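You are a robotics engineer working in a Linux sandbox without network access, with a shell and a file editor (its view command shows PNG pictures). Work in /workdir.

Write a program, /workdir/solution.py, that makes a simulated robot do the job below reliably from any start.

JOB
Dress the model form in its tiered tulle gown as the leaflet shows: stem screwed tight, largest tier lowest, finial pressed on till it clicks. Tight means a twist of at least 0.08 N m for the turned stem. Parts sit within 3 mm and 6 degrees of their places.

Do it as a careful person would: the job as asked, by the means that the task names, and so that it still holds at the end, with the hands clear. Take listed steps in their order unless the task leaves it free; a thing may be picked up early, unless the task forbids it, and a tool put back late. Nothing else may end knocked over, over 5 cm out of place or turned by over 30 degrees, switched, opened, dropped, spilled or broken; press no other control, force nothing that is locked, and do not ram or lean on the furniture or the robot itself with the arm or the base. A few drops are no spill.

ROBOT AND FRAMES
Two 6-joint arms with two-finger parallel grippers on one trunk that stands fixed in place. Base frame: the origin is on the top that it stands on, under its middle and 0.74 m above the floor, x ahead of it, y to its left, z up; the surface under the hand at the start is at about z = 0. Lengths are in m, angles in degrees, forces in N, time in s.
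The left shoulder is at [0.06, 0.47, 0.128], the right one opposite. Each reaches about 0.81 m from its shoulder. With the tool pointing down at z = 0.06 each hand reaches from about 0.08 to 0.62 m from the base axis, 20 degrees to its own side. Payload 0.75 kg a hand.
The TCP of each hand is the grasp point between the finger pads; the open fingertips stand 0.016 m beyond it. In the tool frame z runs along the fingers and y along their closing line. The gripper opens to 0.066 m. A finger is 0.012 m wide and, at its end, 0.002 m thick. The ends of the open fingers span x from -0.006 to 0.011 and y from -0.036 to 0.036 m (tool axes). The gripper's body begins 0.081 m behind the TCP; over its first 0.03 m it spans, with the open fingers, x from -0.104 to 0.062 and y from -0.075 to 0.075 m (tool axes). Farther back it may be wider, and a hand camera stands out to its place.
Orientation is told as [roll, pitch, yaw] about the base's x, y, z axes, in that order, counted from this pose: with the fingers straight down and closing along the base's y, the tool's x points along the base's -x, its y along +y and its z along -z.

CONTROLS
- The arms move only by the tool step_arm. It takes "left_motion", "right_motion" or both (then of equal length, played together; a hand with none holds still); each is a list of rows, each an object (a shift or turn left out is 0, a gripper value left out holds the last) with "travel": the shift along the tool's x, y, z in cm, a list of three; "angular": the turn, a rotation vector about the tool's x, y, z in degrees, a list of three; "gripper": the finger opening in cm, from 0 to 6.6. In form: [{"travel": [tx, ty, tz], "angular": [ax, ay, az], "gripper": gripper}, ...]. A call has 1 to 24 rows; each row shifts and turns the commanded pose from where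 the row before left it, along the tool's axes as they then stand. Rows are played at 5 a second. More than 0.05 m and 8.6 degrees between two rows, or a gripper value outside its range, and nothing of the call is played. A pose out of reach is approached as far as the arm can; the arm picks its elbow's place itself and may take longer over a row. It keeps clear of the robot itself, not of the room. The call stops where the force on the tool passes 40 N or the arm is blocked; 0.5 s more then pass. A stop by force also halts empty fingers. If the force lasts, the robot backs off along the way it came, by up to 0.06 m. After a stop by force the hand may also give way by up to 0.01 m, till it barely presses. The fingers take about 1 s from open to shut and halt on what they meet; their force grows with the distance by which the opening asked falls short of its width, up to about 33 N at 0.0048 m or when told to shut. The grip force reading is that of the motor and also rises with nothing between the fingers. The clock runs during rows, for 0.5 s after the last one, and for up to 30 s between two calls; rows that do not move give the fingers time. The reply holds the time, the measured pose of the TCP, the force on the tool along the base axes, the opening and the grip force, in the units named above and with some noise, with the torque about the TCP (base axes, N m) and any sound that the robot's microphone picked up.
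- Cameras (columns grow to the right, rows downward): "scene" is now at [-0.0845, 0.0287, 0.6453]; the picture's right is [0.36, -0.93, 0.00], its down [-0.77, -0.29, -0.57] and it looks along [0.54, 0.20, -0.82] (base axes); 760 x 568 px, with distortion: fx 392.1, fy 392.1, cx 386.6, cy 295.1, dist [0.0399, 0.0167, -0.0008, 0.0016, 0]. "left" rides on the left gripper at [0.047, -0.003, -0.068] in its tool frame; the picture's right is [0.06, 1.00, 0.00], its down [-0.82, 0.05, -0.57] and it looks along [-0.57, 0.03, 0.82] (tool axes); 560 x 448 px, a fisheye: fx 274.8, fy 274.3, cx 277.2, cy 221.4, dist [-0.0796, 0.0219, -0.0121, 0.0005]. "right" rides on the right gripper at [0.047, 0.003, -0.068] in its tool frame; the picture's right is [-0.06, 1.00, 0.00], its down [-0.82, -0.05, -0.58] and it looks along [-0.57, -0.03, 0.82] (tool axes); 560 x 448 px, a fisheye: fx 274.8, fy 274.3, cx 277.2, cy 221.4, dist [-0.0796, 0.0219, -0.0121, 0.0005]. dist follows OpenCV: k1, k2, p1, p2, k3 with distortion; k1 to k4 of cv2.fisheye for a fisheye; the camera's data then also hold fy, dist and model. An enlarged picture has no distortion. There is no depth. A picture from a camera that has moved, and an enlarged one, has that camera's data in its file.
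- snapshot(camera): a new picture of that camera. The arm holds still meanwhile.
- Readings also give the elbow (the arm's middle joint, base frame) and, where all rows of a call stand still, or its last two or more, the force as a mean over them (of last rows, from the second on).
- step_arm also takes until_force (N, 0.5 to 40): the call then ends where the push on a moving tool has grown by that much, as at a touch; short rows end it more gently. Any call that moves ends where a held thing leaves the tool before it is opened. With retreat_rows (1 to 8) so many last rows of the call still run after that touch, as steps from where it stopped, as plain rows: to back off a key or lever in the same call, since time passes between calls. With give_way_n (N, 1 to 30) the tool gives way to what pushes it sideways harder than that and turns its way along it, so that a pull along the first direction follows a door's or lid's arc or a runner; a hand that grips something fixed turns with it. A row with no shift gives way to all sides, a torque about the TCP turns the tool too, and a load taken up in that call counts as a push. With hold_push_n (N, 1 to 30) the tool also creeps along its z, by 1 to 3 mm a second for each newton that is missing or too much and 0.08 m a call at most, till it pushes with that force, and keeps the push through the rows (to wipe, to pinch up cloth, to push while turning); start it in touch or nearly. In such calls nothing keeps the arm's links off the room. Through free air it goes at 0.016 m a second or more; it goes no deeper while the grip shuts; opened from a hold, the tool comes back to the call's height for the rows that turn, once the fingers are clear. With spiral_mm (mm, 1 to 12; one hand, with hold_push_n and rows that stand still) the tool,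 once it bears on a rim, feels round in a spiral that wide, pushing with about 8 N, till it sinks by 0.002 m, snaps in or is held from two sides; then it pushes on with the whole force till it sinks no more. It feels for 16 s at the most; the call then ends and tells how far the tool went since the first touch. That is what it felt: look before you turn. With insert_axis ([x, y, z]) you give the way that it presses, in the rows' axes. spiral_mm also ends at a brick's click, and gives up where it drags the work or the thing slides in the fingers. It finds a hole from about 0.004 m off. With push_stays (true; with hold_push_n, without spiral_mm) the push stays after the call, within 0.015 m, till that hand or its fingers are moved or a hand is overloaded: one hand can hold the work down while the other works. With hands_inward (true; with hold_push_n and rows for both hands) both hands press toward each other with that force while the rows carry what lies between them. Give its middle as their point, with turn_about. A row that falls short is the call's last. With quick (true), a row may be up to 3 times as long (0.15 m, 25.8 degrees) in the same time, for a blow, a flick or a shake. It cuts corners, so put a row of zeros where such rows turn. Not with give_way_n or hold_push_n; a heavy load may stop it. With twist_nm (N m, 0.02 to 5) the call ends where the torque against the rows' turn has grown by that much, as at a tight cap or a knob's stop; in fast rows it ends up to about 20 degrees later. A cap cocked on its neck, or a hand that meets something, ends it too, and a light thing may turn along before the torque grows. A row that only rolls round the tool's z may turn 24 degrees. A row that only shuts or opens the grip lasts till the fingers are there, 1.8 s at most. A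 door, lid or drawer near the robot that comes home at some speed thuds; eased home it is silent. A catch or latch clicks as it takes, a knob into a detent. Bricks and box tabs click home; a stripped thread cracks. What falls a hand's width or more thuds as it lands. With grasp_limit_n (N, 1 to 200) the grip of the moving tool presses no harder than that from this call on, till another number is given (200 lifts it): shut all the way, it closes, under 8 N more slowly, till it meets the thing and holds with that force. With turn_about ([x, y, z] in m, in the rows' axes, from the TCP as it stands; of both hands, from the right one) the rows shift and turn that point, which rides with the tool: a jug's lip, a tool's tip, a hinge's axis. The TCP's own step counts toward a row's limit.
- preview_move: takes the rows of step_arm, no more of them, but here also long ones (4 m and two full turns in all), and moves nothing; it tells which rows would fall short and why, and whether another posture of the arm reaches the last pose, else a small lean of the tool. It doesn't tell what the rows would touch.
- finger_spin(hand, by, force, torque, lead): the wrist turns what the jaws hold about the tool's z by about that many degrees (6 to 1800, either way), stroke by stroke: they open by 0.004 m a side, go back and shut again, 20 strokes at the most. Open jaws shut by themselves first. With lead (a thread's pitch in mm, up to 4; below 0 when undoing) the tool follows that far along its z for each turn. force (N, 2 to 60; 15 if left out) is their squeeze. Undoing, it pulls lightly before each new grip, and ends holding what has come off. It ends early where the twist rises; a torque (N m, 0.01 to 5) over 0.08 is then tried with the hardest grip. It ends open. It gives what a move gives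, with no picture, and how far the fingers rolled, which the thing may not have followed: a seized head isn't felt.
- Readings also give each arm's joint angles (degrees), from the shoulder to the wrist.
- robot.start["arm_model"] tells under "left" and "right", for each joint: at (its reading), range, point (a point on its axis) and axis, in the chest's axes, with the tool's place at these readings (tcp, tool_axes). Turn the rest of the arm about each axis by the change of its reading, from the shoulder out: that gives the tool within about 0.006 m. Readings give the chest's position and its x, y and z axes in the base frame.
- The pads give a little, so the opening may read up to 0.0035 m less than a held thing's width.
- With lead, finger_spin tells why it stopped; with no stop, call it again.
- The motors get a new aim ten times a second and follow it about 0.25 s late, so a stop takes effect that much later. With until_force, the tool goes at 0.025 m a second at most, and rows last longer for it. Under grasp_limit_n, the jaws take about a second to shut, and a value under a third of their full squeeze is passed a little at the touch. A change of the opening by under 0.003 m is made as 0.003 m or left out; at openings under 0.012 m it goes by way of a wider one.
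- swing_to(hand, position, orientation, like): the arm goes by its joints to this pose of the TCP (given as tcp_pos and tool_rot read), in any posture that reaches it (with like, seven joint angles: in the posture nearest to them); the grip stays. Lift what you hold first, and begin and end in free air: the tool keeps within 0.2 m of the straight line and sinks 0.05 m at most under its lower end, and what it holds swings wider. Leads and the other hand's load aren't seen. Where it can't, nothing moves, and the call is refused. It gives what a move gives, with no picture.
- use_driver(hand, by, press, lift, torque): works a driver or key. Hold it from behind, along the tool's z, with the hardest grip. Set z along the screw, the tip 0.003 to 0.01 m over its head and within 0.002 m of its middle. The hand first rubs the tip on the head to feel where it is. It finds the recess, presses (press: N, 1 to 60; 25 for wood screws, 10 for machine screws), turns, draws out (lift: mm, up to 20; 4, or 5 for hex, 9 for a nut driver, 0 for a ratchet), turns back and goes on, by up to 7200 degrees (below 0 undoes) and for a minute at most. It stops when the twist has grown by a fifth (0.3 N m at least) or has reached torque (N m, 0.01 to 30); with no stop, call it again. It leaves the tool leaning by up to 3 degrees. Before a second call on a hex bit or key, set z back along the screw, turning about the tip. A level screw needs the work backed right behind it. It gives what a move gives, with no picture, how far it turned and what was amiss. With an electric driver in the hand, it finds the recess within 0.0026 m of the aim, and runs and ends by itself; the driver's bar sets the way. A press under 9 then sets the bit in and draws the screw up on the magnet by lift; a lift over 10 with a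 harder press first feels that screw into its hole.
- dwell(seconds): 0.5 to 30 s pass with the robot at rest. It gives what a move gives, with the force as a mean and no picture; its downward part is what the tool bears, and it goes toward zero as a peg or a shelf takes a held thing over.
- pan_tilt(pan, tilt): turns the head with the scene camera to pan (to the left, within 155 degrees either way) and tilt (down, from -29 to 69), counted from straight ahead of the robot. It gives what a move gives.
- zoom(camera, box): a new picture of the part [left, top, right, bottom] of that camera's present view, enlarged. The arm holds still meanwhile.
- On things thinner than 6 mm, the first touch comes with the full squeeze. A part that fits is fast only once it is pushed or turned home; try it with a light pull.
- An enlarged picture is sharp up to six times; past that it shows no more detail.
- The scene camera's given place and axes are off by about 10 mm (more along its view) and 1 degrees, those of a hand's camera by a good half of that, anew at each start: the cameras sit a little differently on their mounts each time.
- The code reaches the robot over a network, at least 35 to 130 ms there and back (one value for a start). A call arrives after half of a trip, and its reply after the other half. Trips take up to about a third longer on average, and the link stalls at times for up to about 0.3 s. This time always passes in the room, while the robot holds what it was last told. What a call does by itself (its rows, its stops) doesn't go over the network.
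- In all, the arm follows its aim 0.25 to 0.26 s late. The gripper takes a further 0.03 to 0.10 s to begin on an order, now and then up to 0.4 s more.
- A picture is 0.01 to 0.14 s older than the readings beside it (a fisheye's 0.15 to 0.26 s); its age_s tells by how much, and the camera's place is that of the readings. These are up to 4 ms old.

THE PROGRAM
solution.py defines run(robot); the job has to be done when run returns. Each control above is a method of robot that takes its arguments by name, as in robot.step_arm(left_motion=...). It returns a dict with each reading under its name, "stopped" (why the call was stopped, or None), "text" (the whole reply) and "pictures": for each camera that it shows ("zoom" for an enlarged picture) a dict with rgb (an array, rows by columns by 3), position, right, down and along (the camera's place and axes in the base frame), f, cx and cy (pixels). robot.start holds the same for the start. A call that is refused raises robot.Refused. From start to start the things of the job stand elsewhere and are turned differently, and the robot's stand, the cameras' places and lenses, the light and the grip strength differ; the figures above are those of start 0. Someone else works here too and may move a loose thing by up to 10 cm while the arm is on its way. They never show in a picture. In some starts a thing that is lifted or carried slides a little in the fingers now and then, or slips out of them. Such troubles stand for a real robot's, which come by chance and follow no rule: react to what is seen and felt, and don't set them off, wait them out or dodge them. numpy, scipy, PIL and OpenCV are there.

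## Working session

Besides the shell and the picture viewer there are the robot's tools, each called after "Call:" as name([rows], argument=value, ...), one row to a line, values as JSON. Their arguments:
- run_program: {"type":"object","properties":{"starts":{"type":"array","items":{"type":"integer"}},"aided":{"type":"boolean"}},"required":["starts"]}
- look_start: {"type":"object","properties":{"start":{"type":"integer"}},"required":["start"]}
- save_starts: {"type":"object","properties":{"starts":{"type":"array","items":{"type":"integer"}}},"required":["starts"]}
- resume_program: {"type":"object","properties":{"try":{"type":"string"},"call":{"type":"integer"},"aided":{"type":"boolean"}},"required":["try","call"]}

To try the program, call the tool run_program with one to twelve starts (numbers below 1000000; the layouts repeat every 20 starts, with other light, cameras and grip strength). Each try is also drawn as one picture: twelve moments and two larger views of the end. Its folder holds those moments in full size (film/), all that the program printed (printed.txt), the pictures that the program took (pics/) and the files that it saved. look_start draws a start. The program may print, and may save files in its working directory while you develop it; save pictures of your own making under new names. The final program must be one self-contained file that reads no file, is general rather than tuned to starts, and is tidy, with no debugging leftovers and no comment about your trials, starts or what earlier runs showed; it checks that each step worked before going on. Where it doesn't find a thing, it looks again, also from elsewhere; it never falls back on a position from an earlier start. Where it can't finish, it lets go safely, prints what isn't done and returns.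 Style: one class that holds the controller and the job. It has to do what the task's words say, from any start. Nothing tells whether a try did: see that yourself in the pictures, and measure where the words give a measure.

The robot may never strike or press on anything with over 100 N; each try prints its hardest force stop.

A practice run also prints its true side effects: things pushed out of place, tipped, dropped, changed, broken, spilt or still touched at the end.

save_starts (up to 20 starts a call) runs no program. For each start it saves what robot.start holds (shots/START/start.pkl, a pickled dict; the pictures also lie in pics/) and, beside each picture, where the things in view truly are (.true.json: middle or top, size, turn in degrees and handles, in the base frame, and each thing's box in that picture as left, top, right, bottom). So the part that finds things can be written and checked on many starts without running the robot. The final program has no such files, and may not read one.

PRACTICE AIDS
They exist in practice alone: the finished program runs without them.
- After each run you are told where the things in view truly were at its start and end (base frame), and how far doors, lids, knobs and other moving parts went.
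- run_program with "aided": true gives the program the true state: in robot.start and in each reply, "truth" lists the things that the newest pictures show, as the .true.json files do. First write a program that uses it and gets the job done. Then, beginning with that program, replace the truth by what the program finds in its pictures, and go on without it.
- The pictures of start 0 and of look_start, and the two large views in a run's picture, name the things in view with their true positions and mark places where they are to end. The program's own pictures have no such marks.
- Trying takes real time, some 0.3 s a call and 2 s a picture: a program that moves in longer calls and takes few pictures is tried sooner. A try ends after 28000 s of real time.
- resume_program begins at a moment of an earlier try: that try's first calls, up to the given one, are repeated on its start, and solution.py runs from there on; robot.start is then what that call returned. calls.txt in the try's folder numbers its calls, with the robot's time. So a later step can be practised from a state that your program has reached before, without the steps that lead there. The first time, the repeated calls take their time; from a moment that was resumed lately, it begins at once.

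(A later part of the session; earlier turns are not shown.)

```bash
cd /workdir; cat dev/src/g_job.py dev/src/z_run.py
```

```text
    # ------------------------------------------------------------------------------ planning
    def holds(self, part, pivot, axis, cylinders, headroom=0.05):
        """For each arm and slant, the best way to hold a part at a pose, and what it costs."""
        shape = part.shape
        if abs(axis[2]) > 0.95:
            frames = align(UP, axis) @ euler('ZY', np.arange(36) * 10 * DEG, 0)
        else:
            level = unit(np.cross(UP, axis))
            rolls = np.array([0, 180, -12, 168, 12, 192]) * DEG
            frames = np.c_[np.cross(level, axis), level, axis] @ euler('ZY', rolls, 0)
        axes = (frames @ tool_axes(0, SLANTS)[:, None]).reshape(-1, 3, 3)
        tcp = on_axis(shape, pivot, axis, shape.grip) - PINCH * axes[..., 2]
        lean = np.arctan2(-axes[:, 2, 0], -axes[:, 2, 2])
        steepest = (21 if part.name in FLAT else 53) * DEG
        fits = (lean > max(-39 * DEG, -steepest)) & (lean < steepest)
        points = hand_points(self.opening(part))
        costs = np.full((2, len(axes)), np.inf)
        for cost, side in zip(costs, self.arms):
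            low = self.joints_for(side, tcp, axes)
            high = self.joints_for(side, tcp + headroom * UP, axes)
            able = fits & (joint_room(low) > 2 * DEG) & (joint_room(high) > 0)
            if able.any():
                room = self.clearance(side, low[able], points, cylinders)
                tight = np.where(room > 0.007, 3 * np.maximum(1 - room / 0.03, 0) ** 2, np.inf)
                cost[able] = (tight + posture_cost(low[able]) + 0.3 * posture_cost(high[able])
                              + (lean[able] - 10 * DEG) ** 2 + 4 * abs(axes[able, 2, 1]))
        costs = costs.reshape(2, len(SLANTS), -1)
        best = axes.reshape(len(SLANTS), -1, 3, 3)[np.arange(len(SLANTS)), costs.argmin(2)]
        return Record(pivot=pivot, axis=axis, cost=costs.min(2), axes=best)

    @staticmethod
    def opening(part):
        return part.shape.width / 1000 + 0.018

    def home(self, part):
        """Where a part's pivot belongs on the form."""
        top = self.tower[-1] if self.tower else self.parts['foot']
        return np.r_[top.pivot[:2], (part.shape.base + part.shape.pivot) / 1000]

    def earlier(self, part):
        parts = list(self.parts.values())
        return parts[:parts.index(part)]

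    def gown(self, part):
        """Cylinders around the form as it will be when a part's turn comes."""
        return [cylinder for other in self.earlier(part)
                for cylinder in hull_cylinders(other.shape, self.home(other), UP)]

    def form_holds(self, part):
        headroom = (part.shape.mouth + part.shape.slide) / 1000 + 0.025
        others = self.obstacles([part, *self.earlier(part)])
        goal = self.holds(part, self.home(part), UP, others, headroom)
        if part.name == 'stem':
            goal.cost[:, SLANTS != 0] = np.inf
        return goal

    def free_spots(self, part, count=10):
        """Roomy places on the table, clear of where the gown will hang."""
        radius = max(part.shape.hull[0][0], part.shape.hull[-1][1] / 2) / 1000
        grid = np.mgrid[0.05:0.6:0.015, -0.3:0.7:0.015, 0:1].reshape(3, -1).T
        gown = (*self.home(part)[:2], HEM + 0.02, 1)
        room = np.minimum(gap(grid, self.obstacles([part]) + [gown]), 0.02 - self.outside(grid))
        merit = np.minimum(room - radius, 0.06) - 0.02 * length(grid - part.pivot)
        merit[room - radius < 0.012] = -np.inf
        spots = []
        while len(spots) < count and merit.max() > -np.inf:
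            spots.append(grid[merit.argmax()])
            merit[length(grid - spots[-1]) < 0.06] = -np.inf
        return spots

    def plan(self, part, to_form=True):
        """The next move of a part: which hand takes it how, and how it puts it where. It goes by
        way of the table where it has to be turned or handed on."""
        def link(a, b):
            return (a.cost + b.cost).min() + 1.5

        shape, goal = part.shape, self.form_holds(part)
        below = self.tower if length(part.pivot - self.home(part)) < 0.03 else []
        here = self.holds(part, part.pivot, part.axis, self.obstacles([part, *below]))
        for arm, costs in zip(self.arms.values(), here.cost):
            if arm.load:
                here.cost[:] = np.inf
                costs[arm.load.slant] = 0
        routes = [(link(here, goal) if to_form else np.inf, goal)]
        if routes[0][0] > 3.5:
            spots, cylinders = self.free_spots(part), self.obstacles([part]) + self.gown(part)
            standing = [self.holds(part, spot + UP * shape.pivot / 1000, UP, cylinders)
                        for spot in spots]
            onward = [min([link(a, goal)] + [link(a, b) + link(b, goal) for b in standing])
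                      for a in standing]
            routes += [(link(here, a) + rest, a) for a, rest in zip(standing, onward)]
            if abs(part.axis[2]) < 0.95 and min(cost for cost, _ in routes) > 8:
                tilt = max([tilt for tilt in shape.tilts if 0 < tilt <= 90], default=90)
                ways = euler('ZY', np.arange(8) * 45 * DEG, tilt * DEG)[..., 2]
                lying = [self.holds(part, spot + UP * resting_height(shape, way), way, cylinders)
                         for spot in spots for way in ways]
                routes += [(link(here, a) + min([link(a, goal)] + [
                    link(a, b) + rest for b, rest in zip(standing, onward)]), a) for a in lying]
        cost, there = min(routes, key=lambda route: route[0])
        if cost == np.inf:
            raise Setback(f'no hand can get at the {shape.label}')
        hand, slant = np.unravel_index((here.cost + there.cost).argmin(), here.cost.shape)
        return Record(side=list(self.arms)[hand], slant=slant, take=here.axes[hand, slant],
                      put=there.axes[hand, slant], pivot=there.pivot, axis=there.axis,
                      final=there is goal)

    def in_the_way(self, part):
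        """Whether the gown would come down on a loose part, or keep the hands from it."""
        beside = length((hull_points(part.shape, part.pivot, part.axis) - self.home(part))[:, :2])
        if beside.min() < HEM + 0.008:
            return part.name not in ('stem', 'cage', 'largest') and len(self.tower) < 4
        if beside.min() > 0.2:
            return False
        others = self.obstacles([part, *self.earlier(part)])
        now, later = (self.holds(part, part.pivot, part.axis, cylinders).cost.min()
                      for cylinders in (self.obstacles([part]), others + self.gown(part)))
        return later > max(3, now + 2)

    # ------------------------------------------------------------------------------ handling
    def squeeze(self, arm, opening, force=200):
        rows = [{'gripper': 100 * opening}, {'travel': [0, 0, 0]}]
        self.read(self.robot.step_arm(**{arm.side + '_motion': rows}, grasp_limit_n=force))

    def reach_for(self, arm, part, axes, height):
        """Looks at a part from just above, and brings the open fingers round it at a height."""
        shape, planned_axis = part.shape, part.axis
        tcp = on_axis(shape, part.pivot, part.axis, height) - PINCH * axes[:, 2]
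        self.travel(arm, self.joints_for(arm.side, tcp + 0.05 * UP, axes), grip=self.opening(part))
        fit = self.sight(arm.side, shape, part.pivot, part.axis, 0.015, 0.1)
        if not fit:
            part.lost, part.refuted = True, part.refuted[-2:] + [part.pivot]
            raise Setback(f'the {shape.label} is not where it was')
        self.note(part, fit)
        axes = align(planned_axis, part.axis) @ axes
        tcp = on_axis(shape, part.pivot, part.axis, height) - PINCH * axes[:, 2]
        self.settle(arm, tcp + 0.025 * UP, axes, 0.003)
        self.settle(arm, tcp, axes, 0.0008, PINCH * UP)

    def pick(self, part, move):
        """Takes a part and lifts it. Gives the arm that holds it."""
        arm = self.use(move.side)
        self.reach_for(arm, part, move.take, part.shape.grip)
        self.squeeze(arm, 0, GRIP_FORCE)
        tcp, axes = self.tool_pose(arm.side)
        arm.load = Record(part=part, slant=move.slant, pivot=undo(axes, part.pivot - tcp),
                          axis=undo(axes, part.axis))
        part.mark = part.fit = None
        self.shift(arm, 0.025 * UP, rest=2)
        self.check_load(arm)
        return arm

    def holding(self, arm):
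        return abs(arm.width - arm.load.part.shape.width / 1000) < 0.006

    def check_load(self, arm):
        """Measures how a part lies in the fingers; it may have slid or swung in them."""
        load, shape = arm.load, arm.load.part.shape
        tcp, axes = self.tool_pose(arm.side)
        pivot, axis = tcp + axes @ load.pivot, axes @ load.axis
        swung = spin(np.arange(-60, 61, 12)[:, None] * DEG * axes[:, 1]) @ axis
        fit = self.holding(arm) and (self.sight(arm.side, shape, pivot, axis, 0.008, 0.15)
                                     or self.sight(arm.side, shape, pivot, swung, 0.02, 0.15))
        if not fit:
            raise Setback(f'the {shape.label} is not in the fingers')
        pivot, seen_axis = self.seen_pose(fit)
        load.pivot = undo(axes, pivot - tcp)
        if load.part.name not in FLAT or angle_between(axis, seen_axis) > 6 * DEG:
            load.axis = undo(axes, seen_axis)

    @staticmethod
    def carrying(load, pivot, axis, axes):
        """The tool's pose, with axes near these, that gives its load a pose."""
        axes = align(axes @ load.axis, axis) @ axes
        return pivot - axes @ load.pivot, axes

    def let_go(self, arm, part):
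        """Opens the fingers and draws them up."""
        tcp, axes = self.tool_pose(arm.side)
        if arm.load:
            part.pivot, part.axis = tcp + axes @ arm.load.pivot, axes @ arm.load.axis
        arm.load = None
        self.squeeze(arm, self.opening(part))
        self.follow(arm, self.rise(arm.side, arm.joints, tcp[2] + 0.04)[1:], rest=2)

    def set_down(self, arm, move):
        """Puts the load on the table."""
        part = arm.load.part
        tcp, axes = self.carrying(arm.load, move.pivot, move.axis, move.put)
        self.travel(arm, self.joints_for(arm.side, tcp + 0.03 * UP, axes))
        self.check_load(arm)
        tcp, axes = self.carrying(arm.load, move.pivot, move.axis, move.put)
        self.settle(arm, tcp + 0.004 * UP, axes, 0.002)
        self.shift(arm, (tcp[2] - 0.0015 - self.tool_pose(arm.side)[0][2]) * UP, rest=1)
        self.let_go(arm, part)
        fit = self.sight(arm.side, part.shape, part.pivot, move.axis, 0.015, 0.1)
        if not fit:
            part.lost = True
            raise Setback(f'the {part.shape.label} did not stay where it was put')
        self.note(part, fit)

    def lower(self, arm, tcp, axes, depth, play):
        """Lowers the load toward a pose, over a peg that begins depth higher and takes an offset
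        of play, till it bears. Gives the height that is then left, or None if nothing bears it."""
        load = arm.load
        mouth = on_axis(load.part.shape, load.pivot, load.axis, load.part.shape.mouth)
        home, free, bearing, corrections = tcp + axes @ mouth, 1.0, 0, 4
        for _ in range(30):
            now, now_axes = self.tool_pose(arm.side)
            miss = now + now_axes @ mouth - home
            over = miss[2] - depth
            if bearing > (0 if miss[2] < 0.002 or over > -0.001 else 1):
                return miss[2]
            if miss[2] < -0.005:
                return None
            step = np.clip(0.5 * over, 0.0025, 0.03)
            if 0.001 < over < 0.005 and length(miss[:2]) > play and corrections:
                step, corrections = 0.0003, corrections - 1
            elif over < -0.004:
                step = np.clip(miss[2] + 0.001, 0.002, 0.006)
            reply = self.follow(arm, self.line(arm, tcp + (miss[2] - step) * UP, axes), rest=2)
            push = reply[arm.side + '_mean force'][2]
            if over - step > 0.004:
                free = np.clip(push, free, 4)
            bearing = bearing + 1 if push > free + 4.5 else 0
        raise Setback(f'the {load.part.shape.label} does not go down')

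    def slide_on(self, arm, move):
        """Slides the load over the peg on top of the form."""
        part, below = arm.load.part, self.tower[-1]
        depth, play = part.shape.slide / 1000, 0.0008 if part.name in UNFASTENED else 0.0012
        tcp, axes = self.carrying(arm.load, self.home(part), UP, move.put)
        hover = (depth + part.shape.mouth / 1000 + 0.03) * UP
        self.travel(arm, self.joints_for(arm.side, tcp + hover, axes))
        for attempt in range(10):
            self.check_load(arm)
            if part.shape.mouth == 0:
                fit = self.sight(arm.side, WORN[below.name], below.pivot, UP, 0.006)
                if fit and fit.power > (0.36 if below.name in FLAT else 0.45):
                    below.mark = None if attempt else below.mark
                    self.note(below, fit)
                elif below.name == 'foot' and not fit:
                    break
            aside = euler('ZY', 2.4 * attempt, 0)[:, 0] * 1.2 * play * (attempt > 2)
            tcp, axes = self.carrying(arm.load, self.home(part) + aside, UP, move.put)
            left = self.lower(arm, tcp, axes, depth, play)
            if left is not None and left < UNFASTENED.get(part.name, 0) + 0.003:
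                return
            self.follow(arm, self.line(arm, tcp + (depth + 0.03) * UP, axes), rest=2)
            if left is None:
                break
        raise Setback(f'the {part.shape.label} does not go onto the {below.shape.label}')

    # ------------------------------------------------------------------------------ fastening
    def take_on_form(self, part, height):
        """Brings the handiest open fingers round a part that is on the form. Gives their arm."""
        holds = self.form_holds(part)
        hand, slant = np.unravel_index(holds.cost.argmin(), holds.cost.shape)
        arm = self.use(list(self.arms)[hand])
        self.reach_for(arm, part, align(UP, part.axis) @ holds.axes[hand, slant], height)
        return arm

    def roll(self, arm, angle):
        """Turns the wrist to an angle. Gives the twist that it then feels."""
        turn = angle - arm.aim[5]
        count = int(abs(turn) / (23 * DEG)) + 1
        rows = [{'angular': [0, 0, turn / DEG / count]}] * count + [{'travel': [0, 0, 0]}]
        reply = self.read(self.robot.step_arm(**{arm.side + '_motion': rows}))
        arm.aim = np.r_[arm.aim[:5], angle]
        if reply['stopped']:
            arm.aim, arm.adrift = arm.joints, True
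            raise Setback(f"the {arm.side} wrist stopped: {reply['stopped']}")
        return reply[arm.side + '_ft_torque'][2]

    def roll_range(self, arm):
        """Between which angles a wrist can turn freely where it is."""
        angles = np.arange(-140, 141, 10) * DEG
        postures = np.c_[np.tile(arm.joints[:5], (len(angles), 1)), angles]
        room = self.clearance(arm.side, postures, hand_points(0.045), self.obstacles(
            [self.parts['foot'], self.parts['stem']]))
        tight = angles[(room < 0.008) | (joint_room(postures) < -2 * DEG)]
        return (tight[tight < arm.joints[5]].max(initial=-150 * DEG) + 10 * DEG,
                tight[tight > arm.joints[5]].min(initial=150 * DEG) - 10 * DEG)

    def screw(self, part):
        """Turns the stem down, stroke by stroke, till the fingers slip round on it."""
        arm = self.take_on_form(part, part.shape.grip)
        centre = on_axis(part.shape, self.home(part), UP, part.shape.grip + 2)
        first, last = self.roll_range(arm)
        turned = firm = 0
        while turned < 2000 * DEG and last > first:
            self.roll(arm, first)
            _, axes = self.tool_pose(arm.side)
            self.settle(arm, centre + PINCH * UP, align(axes[:, 2], -UP) @ axes, 0.0007, PINCH * UP)
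            self.squeeze(arm, 0, SCREW_FORCE)
            if abs(arm.width - part.shape.width / 1000) > 0.004:
                raise Setback('the stem is not in the fingers')
            while arm.aim[5] < last - 5 * DEG:
                step = min((15 if firm else 44) * DEG, last - arm.aim[5])
                firm = firm + 1 if self.roll(arm, arm.aim[5] + step) > TIGHT else max(firm - 1, 0)
                turned += step
                if firm == 3:
                    self.let_go(arm, part)
                    return arm
            self.squeeze(arm, self.opening(part))
        raise Setback('the stem does not get tight')

    def press(self, part):
        """Takes the finial by its knob, over its shoulder, and pushes till it clicks."""
        arm = self.take_on_form(part, FINIAL_KNOB)
        self.squeeze(arm, 0)
        tcp, axes = self.tool_pose(arm.side)
        for _ in range(40):
            sunk = tcp[2] - self.tool_pose(arm.side)[0][2]
            reply = self.follow(arm, self.line(arm, tcp - (sunk + 0.002) * UP, axes), rest=2)
            if self.clicked or sunk > 0.01 or reply[arm.side + '_mean force'][2] > 36:
                break
        for _ in range(8):
            reply = self.follow(arm, self.line(arm, tcp + 0.001 * UP, axes), rest=2)
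            if reply[arm.side + '_mean force'][2] < 8:
                break
        self.let_go(arm, part)
        if not self.clicked:
            raise Setback('the finial does not click')
        return arm

    # ------------------------------------------------------------------------------ the job
    def sits(self, part, fit, rise=0):
        """Whether a sighting shows a part on its peg and no more than rise over its place."""
        pivot, axis = self.seen_pose(fit)
        ray, miss = unit(pivot - self.camera_pose(fit.camera, fit.reading)[0]), pivot - self.home(part)
        miss = miss - ray * np.clip((miss - rise * UP) @ ray, -0.0015, 0.0015)
        return (length(miss[:2]) < 0.005 and -0.003 < miss[2] < rise + 0.002
                and angle_between(axis, UP) < (8 if part.name in FLAT else 5) * DEG)

    def look_after(self, arm, part):
        """Measures a part that a hand has just left on the form."""
        fit = self.sight(arm.side, WORN[part.name], self.home(part), UP, 0.01)
        if not fit or not self.sits(part, fit, UNFASTENED.get(part.name, 0)):
            fit = self.look_on_form(part)
        if not fit:
            part.lost = True
            raise Setback(f'the {part.shape.label} did not stay on the form')
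        self.note(part, fit)

    def put_on(self, part):
        """Brings a part onto the form, unless it is there already, and fastens it."""
        rise = UNFASTENED.get(part.name, 0)
        if not (part.fit and self.sits(part, part.fit, rise)):
            for _ in range(5):
                move = self.plan(part)
                arm = self.pick(part, move)
                if move.final:
                    break
                self.set_down(arm, move)
            else:
                raise Setback(f'the {part.shape.label} does not get to the form')
            self.clicked = False
            self.slide_on(arm, move)
            self.let_go(arm, part)
            self.look_after(arm, part)
        if rise and self.sits(part, part.fit, rise):
            self.look_after(self.screw(part) if part.name == 'stem' else self.press(part), part)
        if not self.sits(part, part.fit):
            raise Setback(f'the {part.shape.label} does not sit in its place')
        self.tower.append(part)
        self.note(part, part.fit)

    def prepare(self):
        """Finds the parts and calibrates the arms on them."""
        self.park_both()
        if self.area is None:
            self.read(self.robot.pan_tilt(pan=20, tilt=57))
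            self.lenses['scene'] = self.robot.snapshot(camera='scene')['pictures']['scene']
            self.search_by_head()
            if len(self.lost_parts()) > 4:
                raise Setback('too few of the parts are in sight')
            self.mark_area()
        for side in ('right', 'left'):
            if not self.arms[side].calibrated:
                self.calibrate_arm(self.use(side))
                self.check_table()

    def mark_area(self):
        points = [hull_points(part.shape, part.pivot, part.axis)
                  for part in self.parts.values() if not part.lost]
        self.area = ConvexHull(np.vstack(points)[:, :2])

    def next_part(self):
        return list(self.parts.values())[len(self.tower)]

    def step(self):
        """Makes sure of where everything is, and does the leaflet's next step."""
        if not all(arm.calibrated for arm in self.arms.values()):
            self.prepare()
        self.park_both()
        self.check_form()
        self.check_table()
        for part in self.lost_parts():
            self.search_by_hand(part)
        part = self.next_part()
        if part.name == 'foot':
            self.tower.append(part)
            return
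        for other in list(self.parts.values())[len(self.tower) + 1:]:
            if len(self.tower) > 1 and self.in_the_way(other):
                move = self.plan(other, to_form=False)
                self.set_down(self.pick(other, move), move)
        self.put_on(part)

    def free_hands(self):
        """Sets down what the hands still hold, opens them and takes them out of the way."""
        for arm in self.arms.values():
            self.read(self.robot.dwell(seconds=0.5))
            if arm.adrift:
                self.realign(arm)
            if arm.load and self.holding(arm):
                self.set_down(arm, self.plan(arm.load.part, to_form=False))
            elif arm.load:
                arm.load.part.lost, arm.load = True, None
            if arm.width < 0.04:
                self.squeeze(arm, 0.045)
        self.park_both()

    def dress(self):
        """Does the job. After a setback it frees its hands, looks round and tries again."""
        setbacks, troubled = 0, False
        while len(self.tower) < len(self.parts) and setbacks < 16:
            try:
                if troubled:
                    self.free_hands()
                    part = self.next_part()
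                    fit = part.lost and self.tower and self.look_on_form(part)
                    if fit:
                        self.note(part, fit)
                troubled = False
                self.step()
            except (Setback, self.robot.Refused) as trouble:
                print(f'Setback: {trouble}')
                setbacks, troubled = setbacks + 1, True
        try:
            self.free_hands()
        except (Setback, self.robot.Refused) as trouble:
            print(f'Setback: {trouble}')
        missing = [part.shape.label for part in self.parts.values() if part not in self.tower]
        print('Not done: ' + ', '.join(missing) if missing else 'The form is dressed.')


def run(robot):
    Dresser(robot).dress()
```

```bash
cd /workdir; cat dev/src/f_find.py dev/src/d_colour.py; cat dev/src/c_vision.py
```

```text
    # ------------------------------------------------------------------------------ finding
    def survey(self, camera, points, radius):
        """Wide views round these points, with their colours told apart."""
        views = list(filter(None, (self.view(camera, point, radius) for point in points)))
        for view in views:
            view.colours = colour_shares(view)
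        return views

    def hidden(self, eye, point, but=()):
        """Whether a point lies in or, seen from the eye, behind a part or an arm's base."""
        ray = point + np.linspace(0, 0.6, 40)[:, None] * (eye - point)
        return gap(ray, self.obstacles(but)[1:]).min() < -0.003

    def guesses(self, views, part, tilt):
        """Places at which both the colours and the outline of a part show in the views."""
        shape, guesses = part.shape, []
        fan = spin(np.arange(-21, 22, 7)[:, None] * DEG * UP) if tilt else np.eye(3)
        reach = 0.022 if part.name == 'bodice' else 0.005 + shape.hull[0][0] / 5000
        rows = np.vstack([likely_places(view, shape, tilt) for view in views])
        for _ in range(20 if tilt else 8):
            if len(rows) == 0:
                break
            pivot, axis = rows[rows[:, 0].argmax(), 1:].reshape(2, 3)
            alike = length(rows[:, 1:4] - pivot) < 0.008 + shape.hull[0][0] / 1200
            rows = rows[~alike | (rows[:, 4:] @ axis < 0.85)]
            middle = middle_of(shape, pivot, axis)
            view = min(views, key=lambda view: abs(
                pixels(view, (middle - view.place) @ view.axes) / view.size - 0.5).max())
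            fit = (not self.hidden(view.place, middle)
                   and self.fit_in(view, shape, pivot, fan @ axis, reach, 0.2 if tilt else 0.03))
            if not fit or fit.power < 0.36:
                continue
            pivot, axis = self.resting_pose(part, fit)
            like = likeness(view, shape, pivot, axis)[0]
            refuted = any(length(pivot - place) < 0.012 for place in part.refuted)
            if like > 0.22 and not (refuted and view.camera == 'scene'):
                merit = like ** 2 * fit.power ** 3 * (1 if tilt == shape.tilts[0] else 0.6)
                guesses.append(Record(part=part, fit=fit, merit=merit,
                                      offset=middle_of(shape, pivot, axis) - view.place))
        return guesses

    def identify(self, views, parts):
        """Shares out the things in the views among these parts, and looks at each closely."""
        for view in views:
            view.place, view.axes = self.camera_pose(view.camera, view.reading)
        guesses = [guess for part in parts for tilt in part.shape.tilts if views
                   for guess in self.guesses(views, part, tilt)]
        things, scores, chosen = [], np.zeros((len(parts), len(guesses))), {}
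        for guess in sorted(guesses, key=lambda guess: -guess.merit):
            near = [k for k, ray in enumerate(things) if length(np.cross(ray, guess.offset)) < 0.03]
            if not near:
                things.append(unit(guess.offset))
            cell = parts.index(guess.part), near[0] if near else len(things) - 1
            if cell not in chosen:
                scores[cell], chosen[cell] = guess.merit, guess
        for cell in zip(*linear_sum_assignment(scores, maximize=True)):
            if cell in chosen:
                part, fit = chosen[cell].part, chosen[cell].fit
                fit = self.sight(fit.camera, part.shape, *self.resting_pose(part, fit), 0.004)
                if fit:
                    self.note(part, fit)

    def lost_parts(self):
        return [part for part in self.parts.values() if part.lost]

    def search_by_head(self):
        if self.lost_parts():
            self.park_both()
            tiles = [np.array([x, y, 0.03]) for x in (0.15, 0.4) for y in (-0.1, 0.18, 0.46)]
            views = self.survey('scene', tiles, 0.2)
            if not self.sightings:  # the foot's size tells how far the table is
                self.identify(views, [self.parts['foot']])
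            self.identify(views, self.lost_parts())

    def look_from(self, point, distance, variant=0):
        """Takes a hand's camera to an easy viewpoint of a point. Gives its arm, or None."""
        options = []
        for arm in self.arms.values():
            joints = self.viewpoints(arm, point, distance)
            if len(joints):
                costs = posture_cost(joints) + 0.1 * length(joints - arm.joints)
                eyes, _ = self.camera_pose(arm.side, joints)
                options += [(cost, arm.side, posture) for cost, posture, eye
                            in zip(costs, joints, eyes) if not self.hidden(eye, point + 0.02 * UP)]
        if not options:
            return None
        options.sort(key=lambda option: option[0])
        _, side, posture = options[7 * variant % len(options)]
        self.travel(self.use(side), posture, grip=WIDE_OPEN)
        return self.arms[side]

    def search_by_hand(self, part):
        """Looks for a part where it was, then where the head can't see, then all over."""
        eye, _ = self.camera_pose('scene')
        grid = np.mgrid[0.08:0.53:0.04, -0.24:0.63:0.04, 0.02:1].reshape(3, -1).T
        grid = grid[gap(grid, self.obstacles()) > 0.015]
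        urgency = np.array([self.hidden(eye, spot) for spot in grid]) - length(grid - part.pivot)
        spot = part.pivot * [1, 1, 0] + 0.02 * UP
        while part.lost and len(grid):
            arm = self.look_from(spot, 0.16)
            if arm:
                self.identify(self.survey(arm.side, [spot], 0.14), self.lost_parts())
            unseen = length(grid - spot) > (0.085 if arm else 0.01)
            grid, urgency = grid[unseen], urgency[unseen]
            spot = grid[urgency.argmax()] if len(grid) else None
        if part.lost:
            raise Setback(f'the {part.shape.label} is nowhere to be seen')

    def check_table(self):
        """Looks whether the loose parts are where they were, and seeks those that aren't."""
        self.park_both()
        view, = self.survey('scene', [TABLE_MIDDLE], 0.42)
        for part in self.parts.values():
            shape, pivot, axis = part.shape, part.pivot, part.axis
            if (not part.lost and part not in self.tower
                    and not self.hidden(view.place, middle_of(shape, pivot, axis), [part])
                    and likeness(view, shape, pivot, axis)[0] < 0.45):
                part.lost = not self.sight('scene', shape, pivot, axis, 0.004)
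        self.search_by_head()

    def look_on_form(self, part):
        """Seeks a part at its place on the form with a hand's camera."""
        for variant in range(2):
            arm = self.look_from(self.home(part) + 0.01 * UP, 0.07, variant)
            for shape in [WORN[part.name]] + [part.shape] * (part.name in FLAT):
                fit = arm and self.sight(arm.side, shape, self.home(part), UP, 0.02, 0.2)
                if fit and fit.power > 0.36:
                    return fit
        return None

    def check_form(self):
        """Measures the top of the form afresh. A part that is gone from there counts as lost."""
        while self.tower:
            top = self.tower[-1]
            fit = (self.sight('scene', WORN[top.name], top.pivot, UP, 0.008)
                   or self.look_on_form(top))
            if fit:
                self.note(top, fit)
                return
            self.tower.pop().lost = True

# ---------------------------------------------------------------------------------- colours
def colour_shares(view):
    """For each of the colours, a map of how surely the pixels of a view have it."""
    tone = cv2.GaussianBlur(view.tone, (0, 0), 0.8)
    wooden = tone[tone[..., 0] - tone[..., 2] > 0.22]
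    tone -= np.median(wooden, 0) if len(wooden) else 0
    red, green, blue = np.moveaxis(tone, 2, 0)
    looks = np.dstack([tone.mean(2), red - green, blue - green])
    near = {name: np.exp(-0.5 * length((looks - middle) / spread) ** 2).astype('f4')
            for name, (middle, spread) in COLOURS.items()}
    total = sum(near.values()) + 0.02
    return {name: share / total for name, share in near.items()}


def likeness(view, shape, pivots, axis):
    """For each pivot, by how much a part's silhouette holds more of the part's colours than the
    band around it does."""
    colour = sum(view.colours[name] for name in shape.colours)
    colour = cv2.GaussianBlur(colour, (0, 0), shape.hull[0][0] / 25)
    ways = euler('ZY', np.arange(20) * 18 * DEG, 0)[:, :2, 0].astype('f4')
    pivots = (np.atleast_2d(pivots) - view.place) @ view.axes
    body = pivots[:, None] + ring_points(shape, shape.body, axis, 20) @ view.axes
    body = pixels(view, body).astype('f4')
    rim = np.take_along_axis(body, (ways @ body.swapaxes(1, 2)).argmax(2)[..., None], 1)
    middle, margin = rim.mean(1, keepdims=True), ways * view.f / pivots[:, 2, None, None]
    inside = np.hstack([middle + share * (rim - middle) for share in (0.45, 0.72, 0.92)])
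    outside = np.hstack([middle + 1.04 * (rim - middle) + far * margin for far in (0.001, 0.005)])
    held, spilt = (cv2.remap(colour, spots.astype('f4'), None, cv2.INTER_LINEAR).mean(1)
                   for spots in (inside, outside))
    return np.where(((outside > 0) & (outside < view.size)).all((1, 2)), held - spilt, 0)


def likely_places(view, shape, tilt):
    """Rows (likeness, pivot, axis) of where a view suggests that a part rests with a tilt."""
    radius = int(shape.hull[0][0] / 1000 * view.f * -view.axes[2, 2] / view.place[2]) + 1
    colour = view.colours[shape.colours[0]]
    blob = cv2.blur(colour, (2 * radius, 2 * radius)) - cv2.blur(colour, (4 * radius, 4 * radius))
    step = max(2, radius // 8)
    spots = np.argwhere(blob[::step, ::step] > 0.1 / len(shape.colours) ** 3)[:, ::-1] * step
    rays = np.c_[(spots - view.centre) / view.f, np.ones(len(spots))] @ view.axes.T
    rays = rays[rays[:, 2] < -0.3]
    rows = [np.zeros((0, 7))]
    for axis in euler('ZY', np.arange(16 if tilt else 1) * 22.5 * DEG, tilt * DEG)[..., 2]:
        offset = middle_of(shape, np.zeros(3), axis)
        drop = resting_height(shape, axis) + offset[2] - view.place[2]
        pivots = view.place + rays * drop / rays[:, 2:] - offset
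        pivots = pivots[(abs(pivots - TABLE_MIDDLE)[:, :2] < TABLE_REACH).all(1)][:30000]
        if len(pivots):
            score = likeness(view, shape, pivots, axis)
            rows.append(np.c_[score, pivots, np.tile(axis, (len(pivots), 1))][score > 0.15])
    return np.vstack(rows)


# ---------------------------------------------------------------------------------- outlines
def camera_axes(picture):
    return np.array([picture['right'], picture['down'], picture['along']]).T


def lens_pixel(picture, point):
    """Where a point, given in the camera's axes, lies in a picture that isn't enlarged."""
    k = picture['dist']
    off = length(point[:2]) + 1e-9
    if picture['model'] == 'fisheye':
        t = np.arctan2(off, point[2])
        radius = t * (1 + k[0] * t ** 2 + k[1] * t ** 4 + k[2] * t ** 6 + k[3] * t ** 8)
    else:
        t = off / max(point[2], 1e-3)
        radius = t * (1 + k[0] * t ** 2 + k[1] * t ** 4)
    return point[:2] / off * radius * picture['f'] + [picture['cx'], picture['cy']]


def pixels(view, points):
    return points[..., :2] / points[..., 2:] * view.f + view.centre


def visible(shape, points, eye):
    """Which points of a turned part no band of its profile hides from the eye (part's axes)."""
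    r, z = np.array([row[:2] for row in shape.profile], float).T
    rise = np.where(abs(np.diff(z)) < 1e-3, 1e-3, np.diff(z))
    slope = np.diff(r) / rise
    ray = unit(eye - points)
    radius, growth = r[:-1] + slope * (points[:, 2:] - z[:-1]), slope * ray[:, 2:]
    a = np.sum(ray[:, :2] ** 2, 1, keepdims=True) - growth ** 2
    b = np.sum(points[:, :2] * ray[:, :2], 1, keepdims=True) - radius * growth
    c = np.sum(points[:, :2] ** 2, 1, keepdims=True) - radius ** 2
    square = b * b - a * c
    hidden = np.zeros(len(points), bool)
    for sign in (1, -1):
        far = (sign * np.sqrt(np.maximum(square, 0)) - b) / np.where(abs(a) < 1e-12, 1e-12, a)
        share = (points[:, 2:] + far * ray[:, 2:] - z[:-1]) / rise
        hidden |= ((square > 0) & (far > 0.4) & (share >= 0) & (share <= 1)).any(1)
    return ~hidden


def outline(shape, eye, step):
    """Rows (point, tangent, is a ring) along the lines that a part shows, in its own axes (mm)."""
    lines = []
    circles = [(r, z, 0) for r, z, marks in shape.profile if 'r' in marks]
    for r, z, ring in circles + [(r, z, 1) for r, z in shape.rings]:
        count = int(np.clip(2 * np.pi * r / step, 12, 90))
        a = (np.arange(count) + 0.5) * 2 * np.pi / count
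        lines.append(np.broadcast_arrays(r * np.cos(a), r * np.sin(a), z,
                                         -np.sin(a), np.cos(a), 0, ring))
    for (r1, z1, marks), (r2, z2, _) in zip(shape.profile, shape.profile[1:]):
        if 's' not in marks or z1 == z2:
            continue
        cos = (r1 + (r2 - r1) / (z2 - z1) * (eye[2] - z1)) / eye[0]
        if abs(cos) < 1:
            count = max(1, int(np.hypot(r2 - r1, z2 - z1) / step))
            share = (np.arange(count) + 0.5) / count
            r, z = r1 + (r2 - r1) * share, z1 + (z2 - z1) * share
            for sin in np.sqrt(1 - cos ** 2) * np.array([1, -1]):
                lines.append(np.broadcast_arrays(r * cos, r * sin, z, (r2 - r1) * cos,
                                                 (r2 - r1) * sin, z2 - z1, 0))
    rows = np.hstack(lines).T
    return rows[visible(shape, rows[:, :3], eye)]


def trace(view, shape, pivot, axis, spacing):
    """The outline in a view: points (camera's axes), pixels, normals and which are rings."""
    base = pivot - axis * shape.pivot / 1000
    across = unit(base @ axis * axis - base + 1e-9)
    axes = np.c_[across, np.cross(axis, across), axis]
    rows = outline(shape, -base @ axes * 1000, max(spacing * pivot[2] * 1000 / view.f, 0.6))
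    points = base + rows[:, :3] @ axes.T / 1000
    at = pixels(view, points)
    along = unit(pixels(view, points + unit(rows[:, 3:6]) @ axes.T * 1e-5) - at)
    keep = (at > 3).all(1) & (at < view.size - 4).all(1) & (points[:, 2] > 0.01)
    return points[keep], at[keep], (along[:, ::-1] * [1, -1])[keep], rows[keep, 6] > 0


def edges_across(view, at, normals, rings, reach, blur, line_width):
    """Offsets along each normal at which an edge (or a bright line) lies, and their strengths."""
    if blur not in view.blurred:
        view.blurred[blur] = cv2.GaussianBlur(view.tone, (0, 0), blur)
    step = blur / 1.5
    k, count = max(1, round(line_width / step)), int(reach / step)
    offsets = np.arange(-count - k, count + k + 1) * step
    tone = 0
    for aside in (-2, 0, 2):
        start = at + aside * normals[:, ::-1] * [-1, 1]
        spots = (start[:, None] + offsets[:, None] * normals[:, None]).astype('f4')
        tone = tone + cv2.remap(view.blurred[blur], spots, None, cv2.INTER_LINEAR,
                                borderMode=cv2.BORDER_REPLICATE) / 3
    end = len(offsets) - k
    edge = length(tone[:, k + 1:end + 1] - tone[:, k - 1:end - 1]) * 1.875
    grey = tone.mean(2)
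    left, right = grey[:, k:-k] - grey[:, :-2 * k], grey[:, k:-k] - grey[:, 2 * k:]
    line = np.where(np.minimum(left, right) > 0, 0.85 * (left + right), 0)
    strength = np.where(rings[:, None], line, edge)
    a, b, c = strength[:, :-2], strength[:, 1:-1], strength[:, 2:]
    peak = (b > a) & (b >= c) & (b > 0.035)
    exact = offsets[k + 1:-k - 1] + step * 0.5 * (a - c) / np.minimum(a - 2 * b + c, -1e-9)
    return np.where(peak, exact, 0), np.where(peak, b / (b + 0.15), 0)


def edge_field(view, shrink):
    """The direction of the edges in a shrunk view, as cosine and sine of twice its angle."""
    if shrink not in view.fields:
        small = cv2.resize(view.tone, None, fx=shrink, fy=shrink, interpolation=cv2.INTER_AREA)
        small = cv2.GaussianBlur(small, (0, 0), 0.8)
        dx, dy = cv2.Sobel(small, cv2.CV_32F, 1, 0) / 8, cv2.Sobel(small, cv2.CV_32F, 0, 1) / 8
        xx, yy, xy = (dx * dx).sum(2), (dy * dy).sum(2), (dx * dy).sum(2)
        field = np.dstack([xx - yy, 2 * xy]) / (xx + yy + 4e-4)[..., None]
        view.fields[shrink] = cv2.GaussianBlur(field, (0, 0), 1)
    return view.fields[shrink]


def slide_outline(view, shape, pivot, axes, reach, scales=(1,)):
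    """Slides outlines over a view; gives (score, pivot, axis) of the best places, best first."""
    shrink = min(1, pivot[2] / view.f / 0.0005)
    n = int(reach / pivot[2] * view.f * shrink) + 1
    field = np.pad(edge_field(view, shrink), ((n, n + 1), (n, n + 1), (0, 0)))
    found = []
    for axis in axes:
        for scale in scales:
            _, at, normals, _ = trace(view, shape, pivot * scale, axis, 2 / shrink)
            if len(at) < 10:
                continue
            nx, ny = normals.T.astype('f4')
            cells = np.round((at + 0.5) * shrink - 0.5).astype(int)
            score = sum(field[y:y + 2 * n + 1, x:x + 2 * n + 1] @ weight for (x, y), weight
                        in zip(cells, np.c_[nx * nx - ny * ny, 2 * nx * ny])) / len(at)
            for _ in range(2):
                y, x = np.unravel_index(score.argmax(), score.shape)
                shift = np.array([x - n, y - n, 0]) / shrink * pivot[2] / view.f
                found.append((score[y, x], (pivot + shift) * scale, axis))
                score[max(0, y - 4):y + 5, max(0, x - 4):x + 5] = -1
    return sorted(found, key=lambda place: -place[0])


def fit_outline(view, shape, pivot, axis, tilt_doubt):
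    """Draws an outline onto the edges near it. Gives its pose in the camera's axes, how well the
    edges back it (power) and how firmly they fix it (information), or None."""
    first_pivot, first_axis = pivot, axis
    prior = np.repeat([0.01, tilt_doubt], 3) ** -2.0
    mm = view.f / pivot[2] / 1000
    widths = max(mm, 2) * 0.7 ** np.arange(12)
    for width in [*widths[widths > 0.7], 0.7, 0.7]:
        points, at, normals, rings = trace(view, shape, pivot, axis, 6)
        if len(points) < 12:
            return None
        offsets, strengths = edges_across(view, at, normals, rings, 3 * width + 2,
                                          1 + (width > 4.5), max(0.7 * mm, 2))
        pull = np.c_[normals, -np.sum(normals * points[:, :2], 1) / points[:, 2]]
        pull *= view.f / points[:, 2:]
        slopes = np.c_[pull, np.cross(points - pivot, pull)]
        back = np.r_[first_pivot - pivot, np.cross(axis, first_axis)]
        step = np.zeros(6)
        for _ in range(3):
            votes = strengths * np.exp(-0.5 * ((offsets - (slopes @ step)[:, None]) / width) ** 2)
            total = votes.sum(1)
            weighted = slopes.T * total / (total + 0.1) / max(width, 1) ** 2 / 4
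            information = weighted @ slopes
            aims = (votes * offsets).sum(1) / (total + 1e-9)
            step = np.linalg.solve(information + np.diag(prior), weighted @ aims + prior * back)
        pivot, axis = pivot + step[:3], spin(step[3:]) @ axis
    near = abs(offsets - (slopes @ step)[:, None]) < max(1, 0.12 * mm)
    return Record(pivot=pivot, axis=axis, power=(strengths * near).max(1).mean(),
                  information=information)


def best_fit(view, shape, pivot, axes, reach, tilt_doubt):
    """Seeks a part within reach of a place, with its axis near one of axes (camera's axes)."""
    scales = (0.92, 1, 1.08) if reach > 0.012 and len(axes) == 1 else (1,)
    places = slide_outline(view, shape, pivot, axes, reach, scales)[:3 + len(axes) // 4]
    fits = [fit_outline(view, shape, at, axis, tilt_doubt) for _, at, axis in places]
    return max(filter(None, fits), key=lambda fit: fit.power, default=None)


def fit_weights(fit):
    """Two directions across the fitted axis, and the matrix that turns a miss of the pivot and
    a tilt about these directions into standard deviations."""
    across = align(UP, fit.axis)[:, :2]
    pick = np.block([[np.eye(3), np.zeros((3, 3))], [np.zeros((2, 3)), across.T]])
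    spread = pick @ np.linalg.inv(fit.information + np.eye(6)) @ pick.T
    spread += np.diag([3e-4, 3e-4, 3e-4, 0.005, 0.005]) ** 2
    spread[:3, :3] += np.outer(fit.pivot, fit.pivot) * 0.004 ** 2
    return across, np.linalg.cholesky(np.linalg.inv(spread)).T
```

```bash
cd /workdir; cat dev/build.sh dev/full.py dev/lg.sh; ls dev; cat dev/harness.py 2>/dev/null; cat dev/x12.py; cat dev/fm.py
```

```text
#!/bin/bash
# build.sh [experiment.py]  -> solution.py
cd /workdir
if [ -n "$1" ]; then cat dev/src/[a-y]_*.py dev/harness.py "$1" > solution.py; else cat dev/src/[a-z]_*.py > solution.py; fi
python3 -c "import ast;ast.parse(open('/workdir/solution.py').read())" && wc -l solution.py
@guard
def run(robot):
    D = Dev(robot); D.dress(); D.say('END cpu', round(time.process_time()))
#!/bin/bash
# lg.sh RUNPREFIX [pattern]
for d in /workdir/runs/$1*; do echo "== $(basename $d)"; grep -E "${2:-.}" $d/dev.log | sed 's/ t=[0-9]*//; s/\[ */[/g; s/ *\]/]/g' | cut -c1-${3:-420} | tr -s ' '; done
__pycache__
build.sh
core.py
dims.json
e1.py
e2.py
e3.py
e4.py
e5.py
e6.py
fm.py
full.py
grid.py
harness.py
harness_old.py
items.pkl
kin.py
kin0.py
lg.sh
lib0.py
logmont.py
mont.py
prof.py
q.py
res5.pkl
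src
src_bak1
t1.py
t10.py
t11.py
t12.py
t13.py
t2.py
t3.py
t4.py
t5.py
t6.py
t7.py
t8.py
t9.py
tab.py
tiles.py
vis.py
x1.py
x10.py
x11.py
x12.py
x2.py
x3.py
x4.py
x5.py
x6.py
x7.py
x8.py
x9.py


# ================================================================== DEV HARNESS
import pickle, time, sys, os, traceback, builtins
sys.path.insert(0, '/workdir/dev')
import vis
np.set_printoptions(precision=3, suppress=True, linewidth=200)
LOGF = None
def log(*a):
    global LOGF
    if LOGF is None: LOGF = open('dev.log', 'a')
    builtins.print(*a, file=LOGF, flush=True)
def mm(v): return np.round(np.asarray(v) * 1000, 1)
class Counted:
    def __init__(s, robot, n=0):
        s.r = robot; s.n = n; s.start = robot.start; s.Refused = robot.Refused; s.truth = {}; s.t = 0; s.last = None
        s.take(robot.start)
    def take(s, d):
        for t in d.get('truth', []) or []:
            if t['name'] in vis.NAMES: s.truth[vis.NAMES[t['name']]] = dict(t, n=s.n)
        if 'time_s' in d: s.t = d['time_s']; s.last = d
    def __getattr__(s, k):
        f = getattr(s.r, k)
        def g(**kw):
            d = f(**kw); s.n += 1; s.take(d)
            extra = [l for l in d['text'].split('\n') if l and not l.startswith(('time_s', 'left_', 'right_', 'chest', 'head pan', 'left joints allow', 'right joints allow', 'stops so far'))]
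            if extra and k not in ('zoom', 'snapshot'): log(f'   [{s.n}] {k} NOTE', ' | '.join(extra)[:400])
            return d
        return g
class Dev(Dresser):
    quiet = False
    def __init__(self, robot, state=None):
        if state:
            d = pickle.load(open(state, 'rb')); n = d.pop('n'); tr = d.pop('truth')
            super().__init__(Record(start=pickle.load(open('/workdir/shots/0/start.pkl', 'rb'))))
            self.__dict__.update(d)
            self.robot = Counted(robot, n); self.robot.truth = {**tr, **self.robot.truth}
            if 'left_tcp_pos' in robot.start: self.read(robot.start)
            for p in self.parts.values(): p.shape = SHAPES[p.name]
        else:
            super().__init__(Counted(robot))
        globals()['print'] = lambda *a: (self.say('PRINT', *a), builtins.print(*a))
    def say(self, *a): log(f'[{self.robot.n} t={self.robot.t:.0f}]', *a)
    def checkpoint(self, tag):
        d = {k: v for k, v in self.__dict__.items() if k != 'robot'}; d['n'] = self.robot.n; d['truth'] = self.robot.truth
        os.makedirs('states', exist_ok=True)
        pickle.dump(d, open(f'states/{self.robot.n}.pkl', 'wb')); self.say('CHECKPOINT', tag)
    def step(self):
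        self.read(self.robot.dwell(seconds=0.5)); self.checkpoint(self.next_part().name); return super().step()
    def guesses(self, views, part, tilt):
        self.quiet = True
        try: G = super().guesses(views, part, tilt)
        finally: self.quiet = False
        if G: self.say('  guesses', part.name, tilt, [(round(1000 * g.merit), mm(self.resting_pose(part, g.fit)[0]).round().tolist()) for g in sorted(G, key=lambda g: -g.merit)[:2]])
        return G
    def survey(self, camera, points, radius):
        V = super().survey(camera, points, radius); os.makedirs('fits', exist_ok=True)
        for k, v in enumerate(V):
            tag = f'fits/{self.robot.n - len(V) + 1 + k:04d}_{camera}_survey'
            cv2.imwrite(tag + '.jpg', v.rgb[..., ::-1], [1, 93])
            pickle.dump(dict(view=dict(camera=v.camera, reading=v.reading, f=v.f, centre=v.centre, size=v.size), pose=(v.place, v.axes)), open(tag + '.pkl', 'wb'))
        return V
    def fit_in(self, view, shape, pivot, axes, reach, tilt_doubt):
        fit = super().fit_in(view, shape, pivot, axes, reach, tilt_doubt)
        if self.quiet: return fit
        name = [k for k, s in SHAPES.items() if s.label == shape.label][0]
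        im = (255 * (view.rgb / 255.) ** 0.7).astype('u1')
        if fit:
            p, a = self.seen_pose(fit)
            self.say(f'  fit {view.camera} {name} r{1000*reach:.0f} pw {fit.power:.2f} at', mm(p), 'mv', mm(p - pivot), f'tilt {np.degrees(angle_between(a, UP)):.1f} dt {np.degrees(angle_between(a, np.array(axes)).min()):.1f}')
            for u in trace(view, shape, fit.pivot, fit.axis, 8)[1]: cv2.circle(im, tuple((u * 16).round().astype(int).tolist()), 14, (0, 255, 0), -1, cv2.LINE_AA, 4)
        else: self.say(f'  fit {view.camera} {name} NONE')
        os.makedirs('fits', exist_ok=True); tag = f'fits/{self.robot.n:04d}_{view.camera}_{name}'
        cv2.imwrite(tag + '.jpg', im[..., ::-1], [1, 80])
        cv2.imwrite(tag + '.raw.webp', view.rgb[..., ::-1], [cv2.IMWRITE_WEBP_QUALITY, 92])
        pickle.dump(dict(view=dict(camera=view.camera, reading=view.reading, f=view.f, centre=view.centre, size=view.size), pose=self.camera_pose(view.camera, view.reading), name=name, worn=shape is WORN[name], pivot=pivot, axes=axes, reach=reach, tilt_doubt=tilt_doubt, fit=fit and vars(fit), truth=self.robot.truth.get(name)), open(tag + '.pkl', 'wb'))
        return fit
    def calibrate_arm(self, arm):
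        super().calibrate_arm(arm)
        for c, e in self.errors.items(): self.say(' errors', c, np.round(e / DOUBT_UNITS, 1).tolist())
    def plan(self, part, *a, **k):
        m = super().plan(part, *a, **k); lean = lambda x: np.degrees(np.arctan2(-x[2, 0], -x[2, 2])).round()
        self.say('MOVE', part.name, m.side, 'from', mm(part.pivot).round(), 'FORM' if m.final else 'to', mm(m.pivot).round(), 'lean', lean(m.take), lean(m.put)); return m
    def pick(self, part, move):
        arm = super().pick(part, move); state(self, arm, 'picked'); return arm
    def settle(self, arm, tcp, axes, within=0.0006, point=np.zeros(3), tries=7):
        n = self.robot.n; super().settle(arm, tcp, axes, within, point, tries); now, na = self.tool_pose(arm.side); e = now + na @ point - tcp - axes @ point
        if self.robot.n - n > 4: self.say('   settle', mm(within), self.robot.n - n, 'calls', mm(e))
    def lower(self, arm, tcp, axes, depth, play):
        rows = []; load = arm.load; mouth = on_axis(load.part.shape, load.pivot, load.axis, load.part.shape.mouth); res = 'exc'
        def follow(arm, path, **kw):
            r = Dresser.follow(self, arm, path, **kw); t, a = self.tool_pose(arm.side); x = mm(t + a @ mouth - tcp - axes @ mouth)
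            rows.append(f"{x[0]},{x[1]},{x[2]}:{r[arm.side + '_mean force'][2]:.1f}"); return r
        self.follow = follow
        try: res = super().lower(arm, tcp, axes, depth, play)
        finally:
            del self.follow
            self.say('LOWER', load.part.name, 'left', mm(res) if isinstance(res, float) else res, ' '.join(rows))
        return res
    def roll(self, arm, angle):
        T = super().roll(arm, angle); self.rolls = getattr(self, 'rolls', []) + [f'{np.degrees(angle):.0f}:{T:.2f}']; return T
    def screw(self, part):
        self.rolls = []; self.read(self.robot.dwell(seconds=0.5)); self.checkpoint('screw')
        try: return super().screw(part)
        finally: self.say('SCREW', ' '.join(self.rolls))
    def press(self, part):
        rows = []; self.read(self.robot.dwell(seconds=0.5)); self.checkpoint('press')
        def follow(arm, path, **kw):
            r = Dresser.follow(self, arm, path, **kw)
            if arm.width < 0.025: rows.append(f"{mm(self.tool_pose(arm.side)[0][2])}:{r.get(arm.side + '_mean force', [0, 0, 0])[2]:.0f}:w{mm(arm.width)}")
            return r
        self.follow = follow
        try: return super().press(part)
        finally: del self.follow; self.say('PRESS', ' '.join(rows))
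    def put_on(self, part):
        super().put_on(part); self.say('DONE', part.name, mm(part.pivot), self.robot.truth.get(part.name, {}).get('centre'))
def state(D, arm, tag='', ref=None):
    tcp, axes = D.tool_pose(arm.side); r = D.robot.last; s = arm.side
    F = np.array(r.get(s + '_mean force', r[s + '_force'])); x = ''
    if arm.load: x = f'load {mm(on_axis(arm.load.part.shape, arm.load.pivot, arm.load.axis, arm.load.part.shape.grip))}'
    D.say(tag, x, 'F', F, 'w', mm(arm.width), 'ff', r[s + '_finger_force'])
def shot(D, cam, point, rad, tag):
    v = D.view(cam, point, rad)
    if v: os.makedirs('fits', exist_ok=True); cv2.imwrite(f'fits/{D.robot.n:04d}_{cam}_{tag}.jpg', (255 * (v.rgb[..., ::-1] / 255.) ** 0.7).astype('u1'))
def guard(f):
    def g(robot):
        try: f(robot)
        except Exception: log(traceback.format_exc()); builtins.print(traceback.format_exc()[-500:])
    return g
@guard
def run(robot):
    D = Dev(robot, '/workdir/runs/029_start44/states/512.pkl'); arm = D.arms['left']
    D.park_both()
    spot = np.array([0.24, 0.34, 0.0])
    head = np.arctan2(spot[1] - 0.47, spot[0] - 0.06)
    for lean, opening in ((0, .041), (20, .041), (-20, .041), (45, .038), (-35, .038), (0, 0.02)):
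        axes = tool_axes(head, lean * DEG)
        tcp = spot + 0.012 * UP - PINCH * axes[:, 2]
        try:
            D.travel(arm, D.joints_for('left', tcp + 0.03 * UP, axes), grip=opening); D.settle(arm, tcp, axes, 0.001, PINCH * UP); sag = arm.sag.copy(); rows = []
            for k in range(22):
                now, na = D.tool_pose('left'); h = (now + na @ (PINCH * UP))[2]
                r = D.follow(arm, D.line(arm, spot + (h - 0.001) * UP - PINCH * axes[:, 2], axes), rest=2)
                now, na = D.tool_pose('left'); rows.append(f"{mm((now + na @ (PINCH * UP))[2])}:{r['left_mean force'][2]:.1f}")
                if r['left_mean force'][2] > 14: break
            D.say('TOUCH lean', lean, ' '.join(rows)); arm.sag = sag; D.shift(arm, 0.03 * UP, rest=1)
        except Setback as e: D.say(lean, e); D.realign(arm)
    # self-collision samples
    D.travel(arm, D.joints_for('left', np.array([0.26, 0.40, 0.16]), tool_axes(head, 0)), grip=0.042)
    rng = np.random.default_rng(0); out = []
    t0, a0, _, _ = arm_chain(arm.aim)
    while len(out) < 500:
        r, th, z = rng.uniform(0.11, 0.24), rng.uniform(-100, 45) * DEG, rng.choice([0.012, 0.03, 0.06, 0.1, 0.15])
        axes = tool_axes(th + rng.uniform(-165, 165) * DEG, rng.uniform(-38, 52) * DEG)
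        tcp = np.array([r * np.cos(th), r * np.sin(th), z - 0.128]) - PINCH * axes[:, 2]
        q = arm_joints(tcp, axes)
        if joint_room(q) < 1 * DEG: continue
        room = D.clearance('left', (q - D.errors['left'][:6])[None], hand_points(0.042), BODY)[0]
        if not 0 < room < 0.06: continue
        mid = arm_joints(tcp + 0.04 * UP + 0.04 * unit(tcp * [1, 1, 0]), axes)
        path = np.vstack([np.linspace(arm.aim, mid, 4), q])
        rows = [{'travel': (100 * s).tolist(), 'angular': t.tolist()} for s, t in zip(*pose_steps(path))]
        try: txt = robot.preview_move(left_motion=rows)
        except robot.Refused as e: D.say('refused', e); out.append((q, None)); continue
        if len(out) < 2: D.say({k: v for k, v in txt.items() if k != 'truth'})
        out.append((q, txt['text']))
    pickle.dump(out, open('prev.pkl', 'wb'))
import sys,glob,cv2,os
from logmont import sheet
run=glob.glob(f'/workdir/runs/{sys.argv[1]}*')[0]; fs=[]
for n in sys.argv[2].split(','):
    fs+=sorted(glob.glob(f'{run}/fits/{int(n):04d}_*.jpg' if n.isdigit() else f'{run}/fits/*{n}*.jpg'))
sheet([cv2.imread(f)[...,::-1] for f in fs],'/workdir/view/a.png',int(sys.argv[3]),int(sys.argv[4]),[os.path.basename(f)[:-4] for f in fs])
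```

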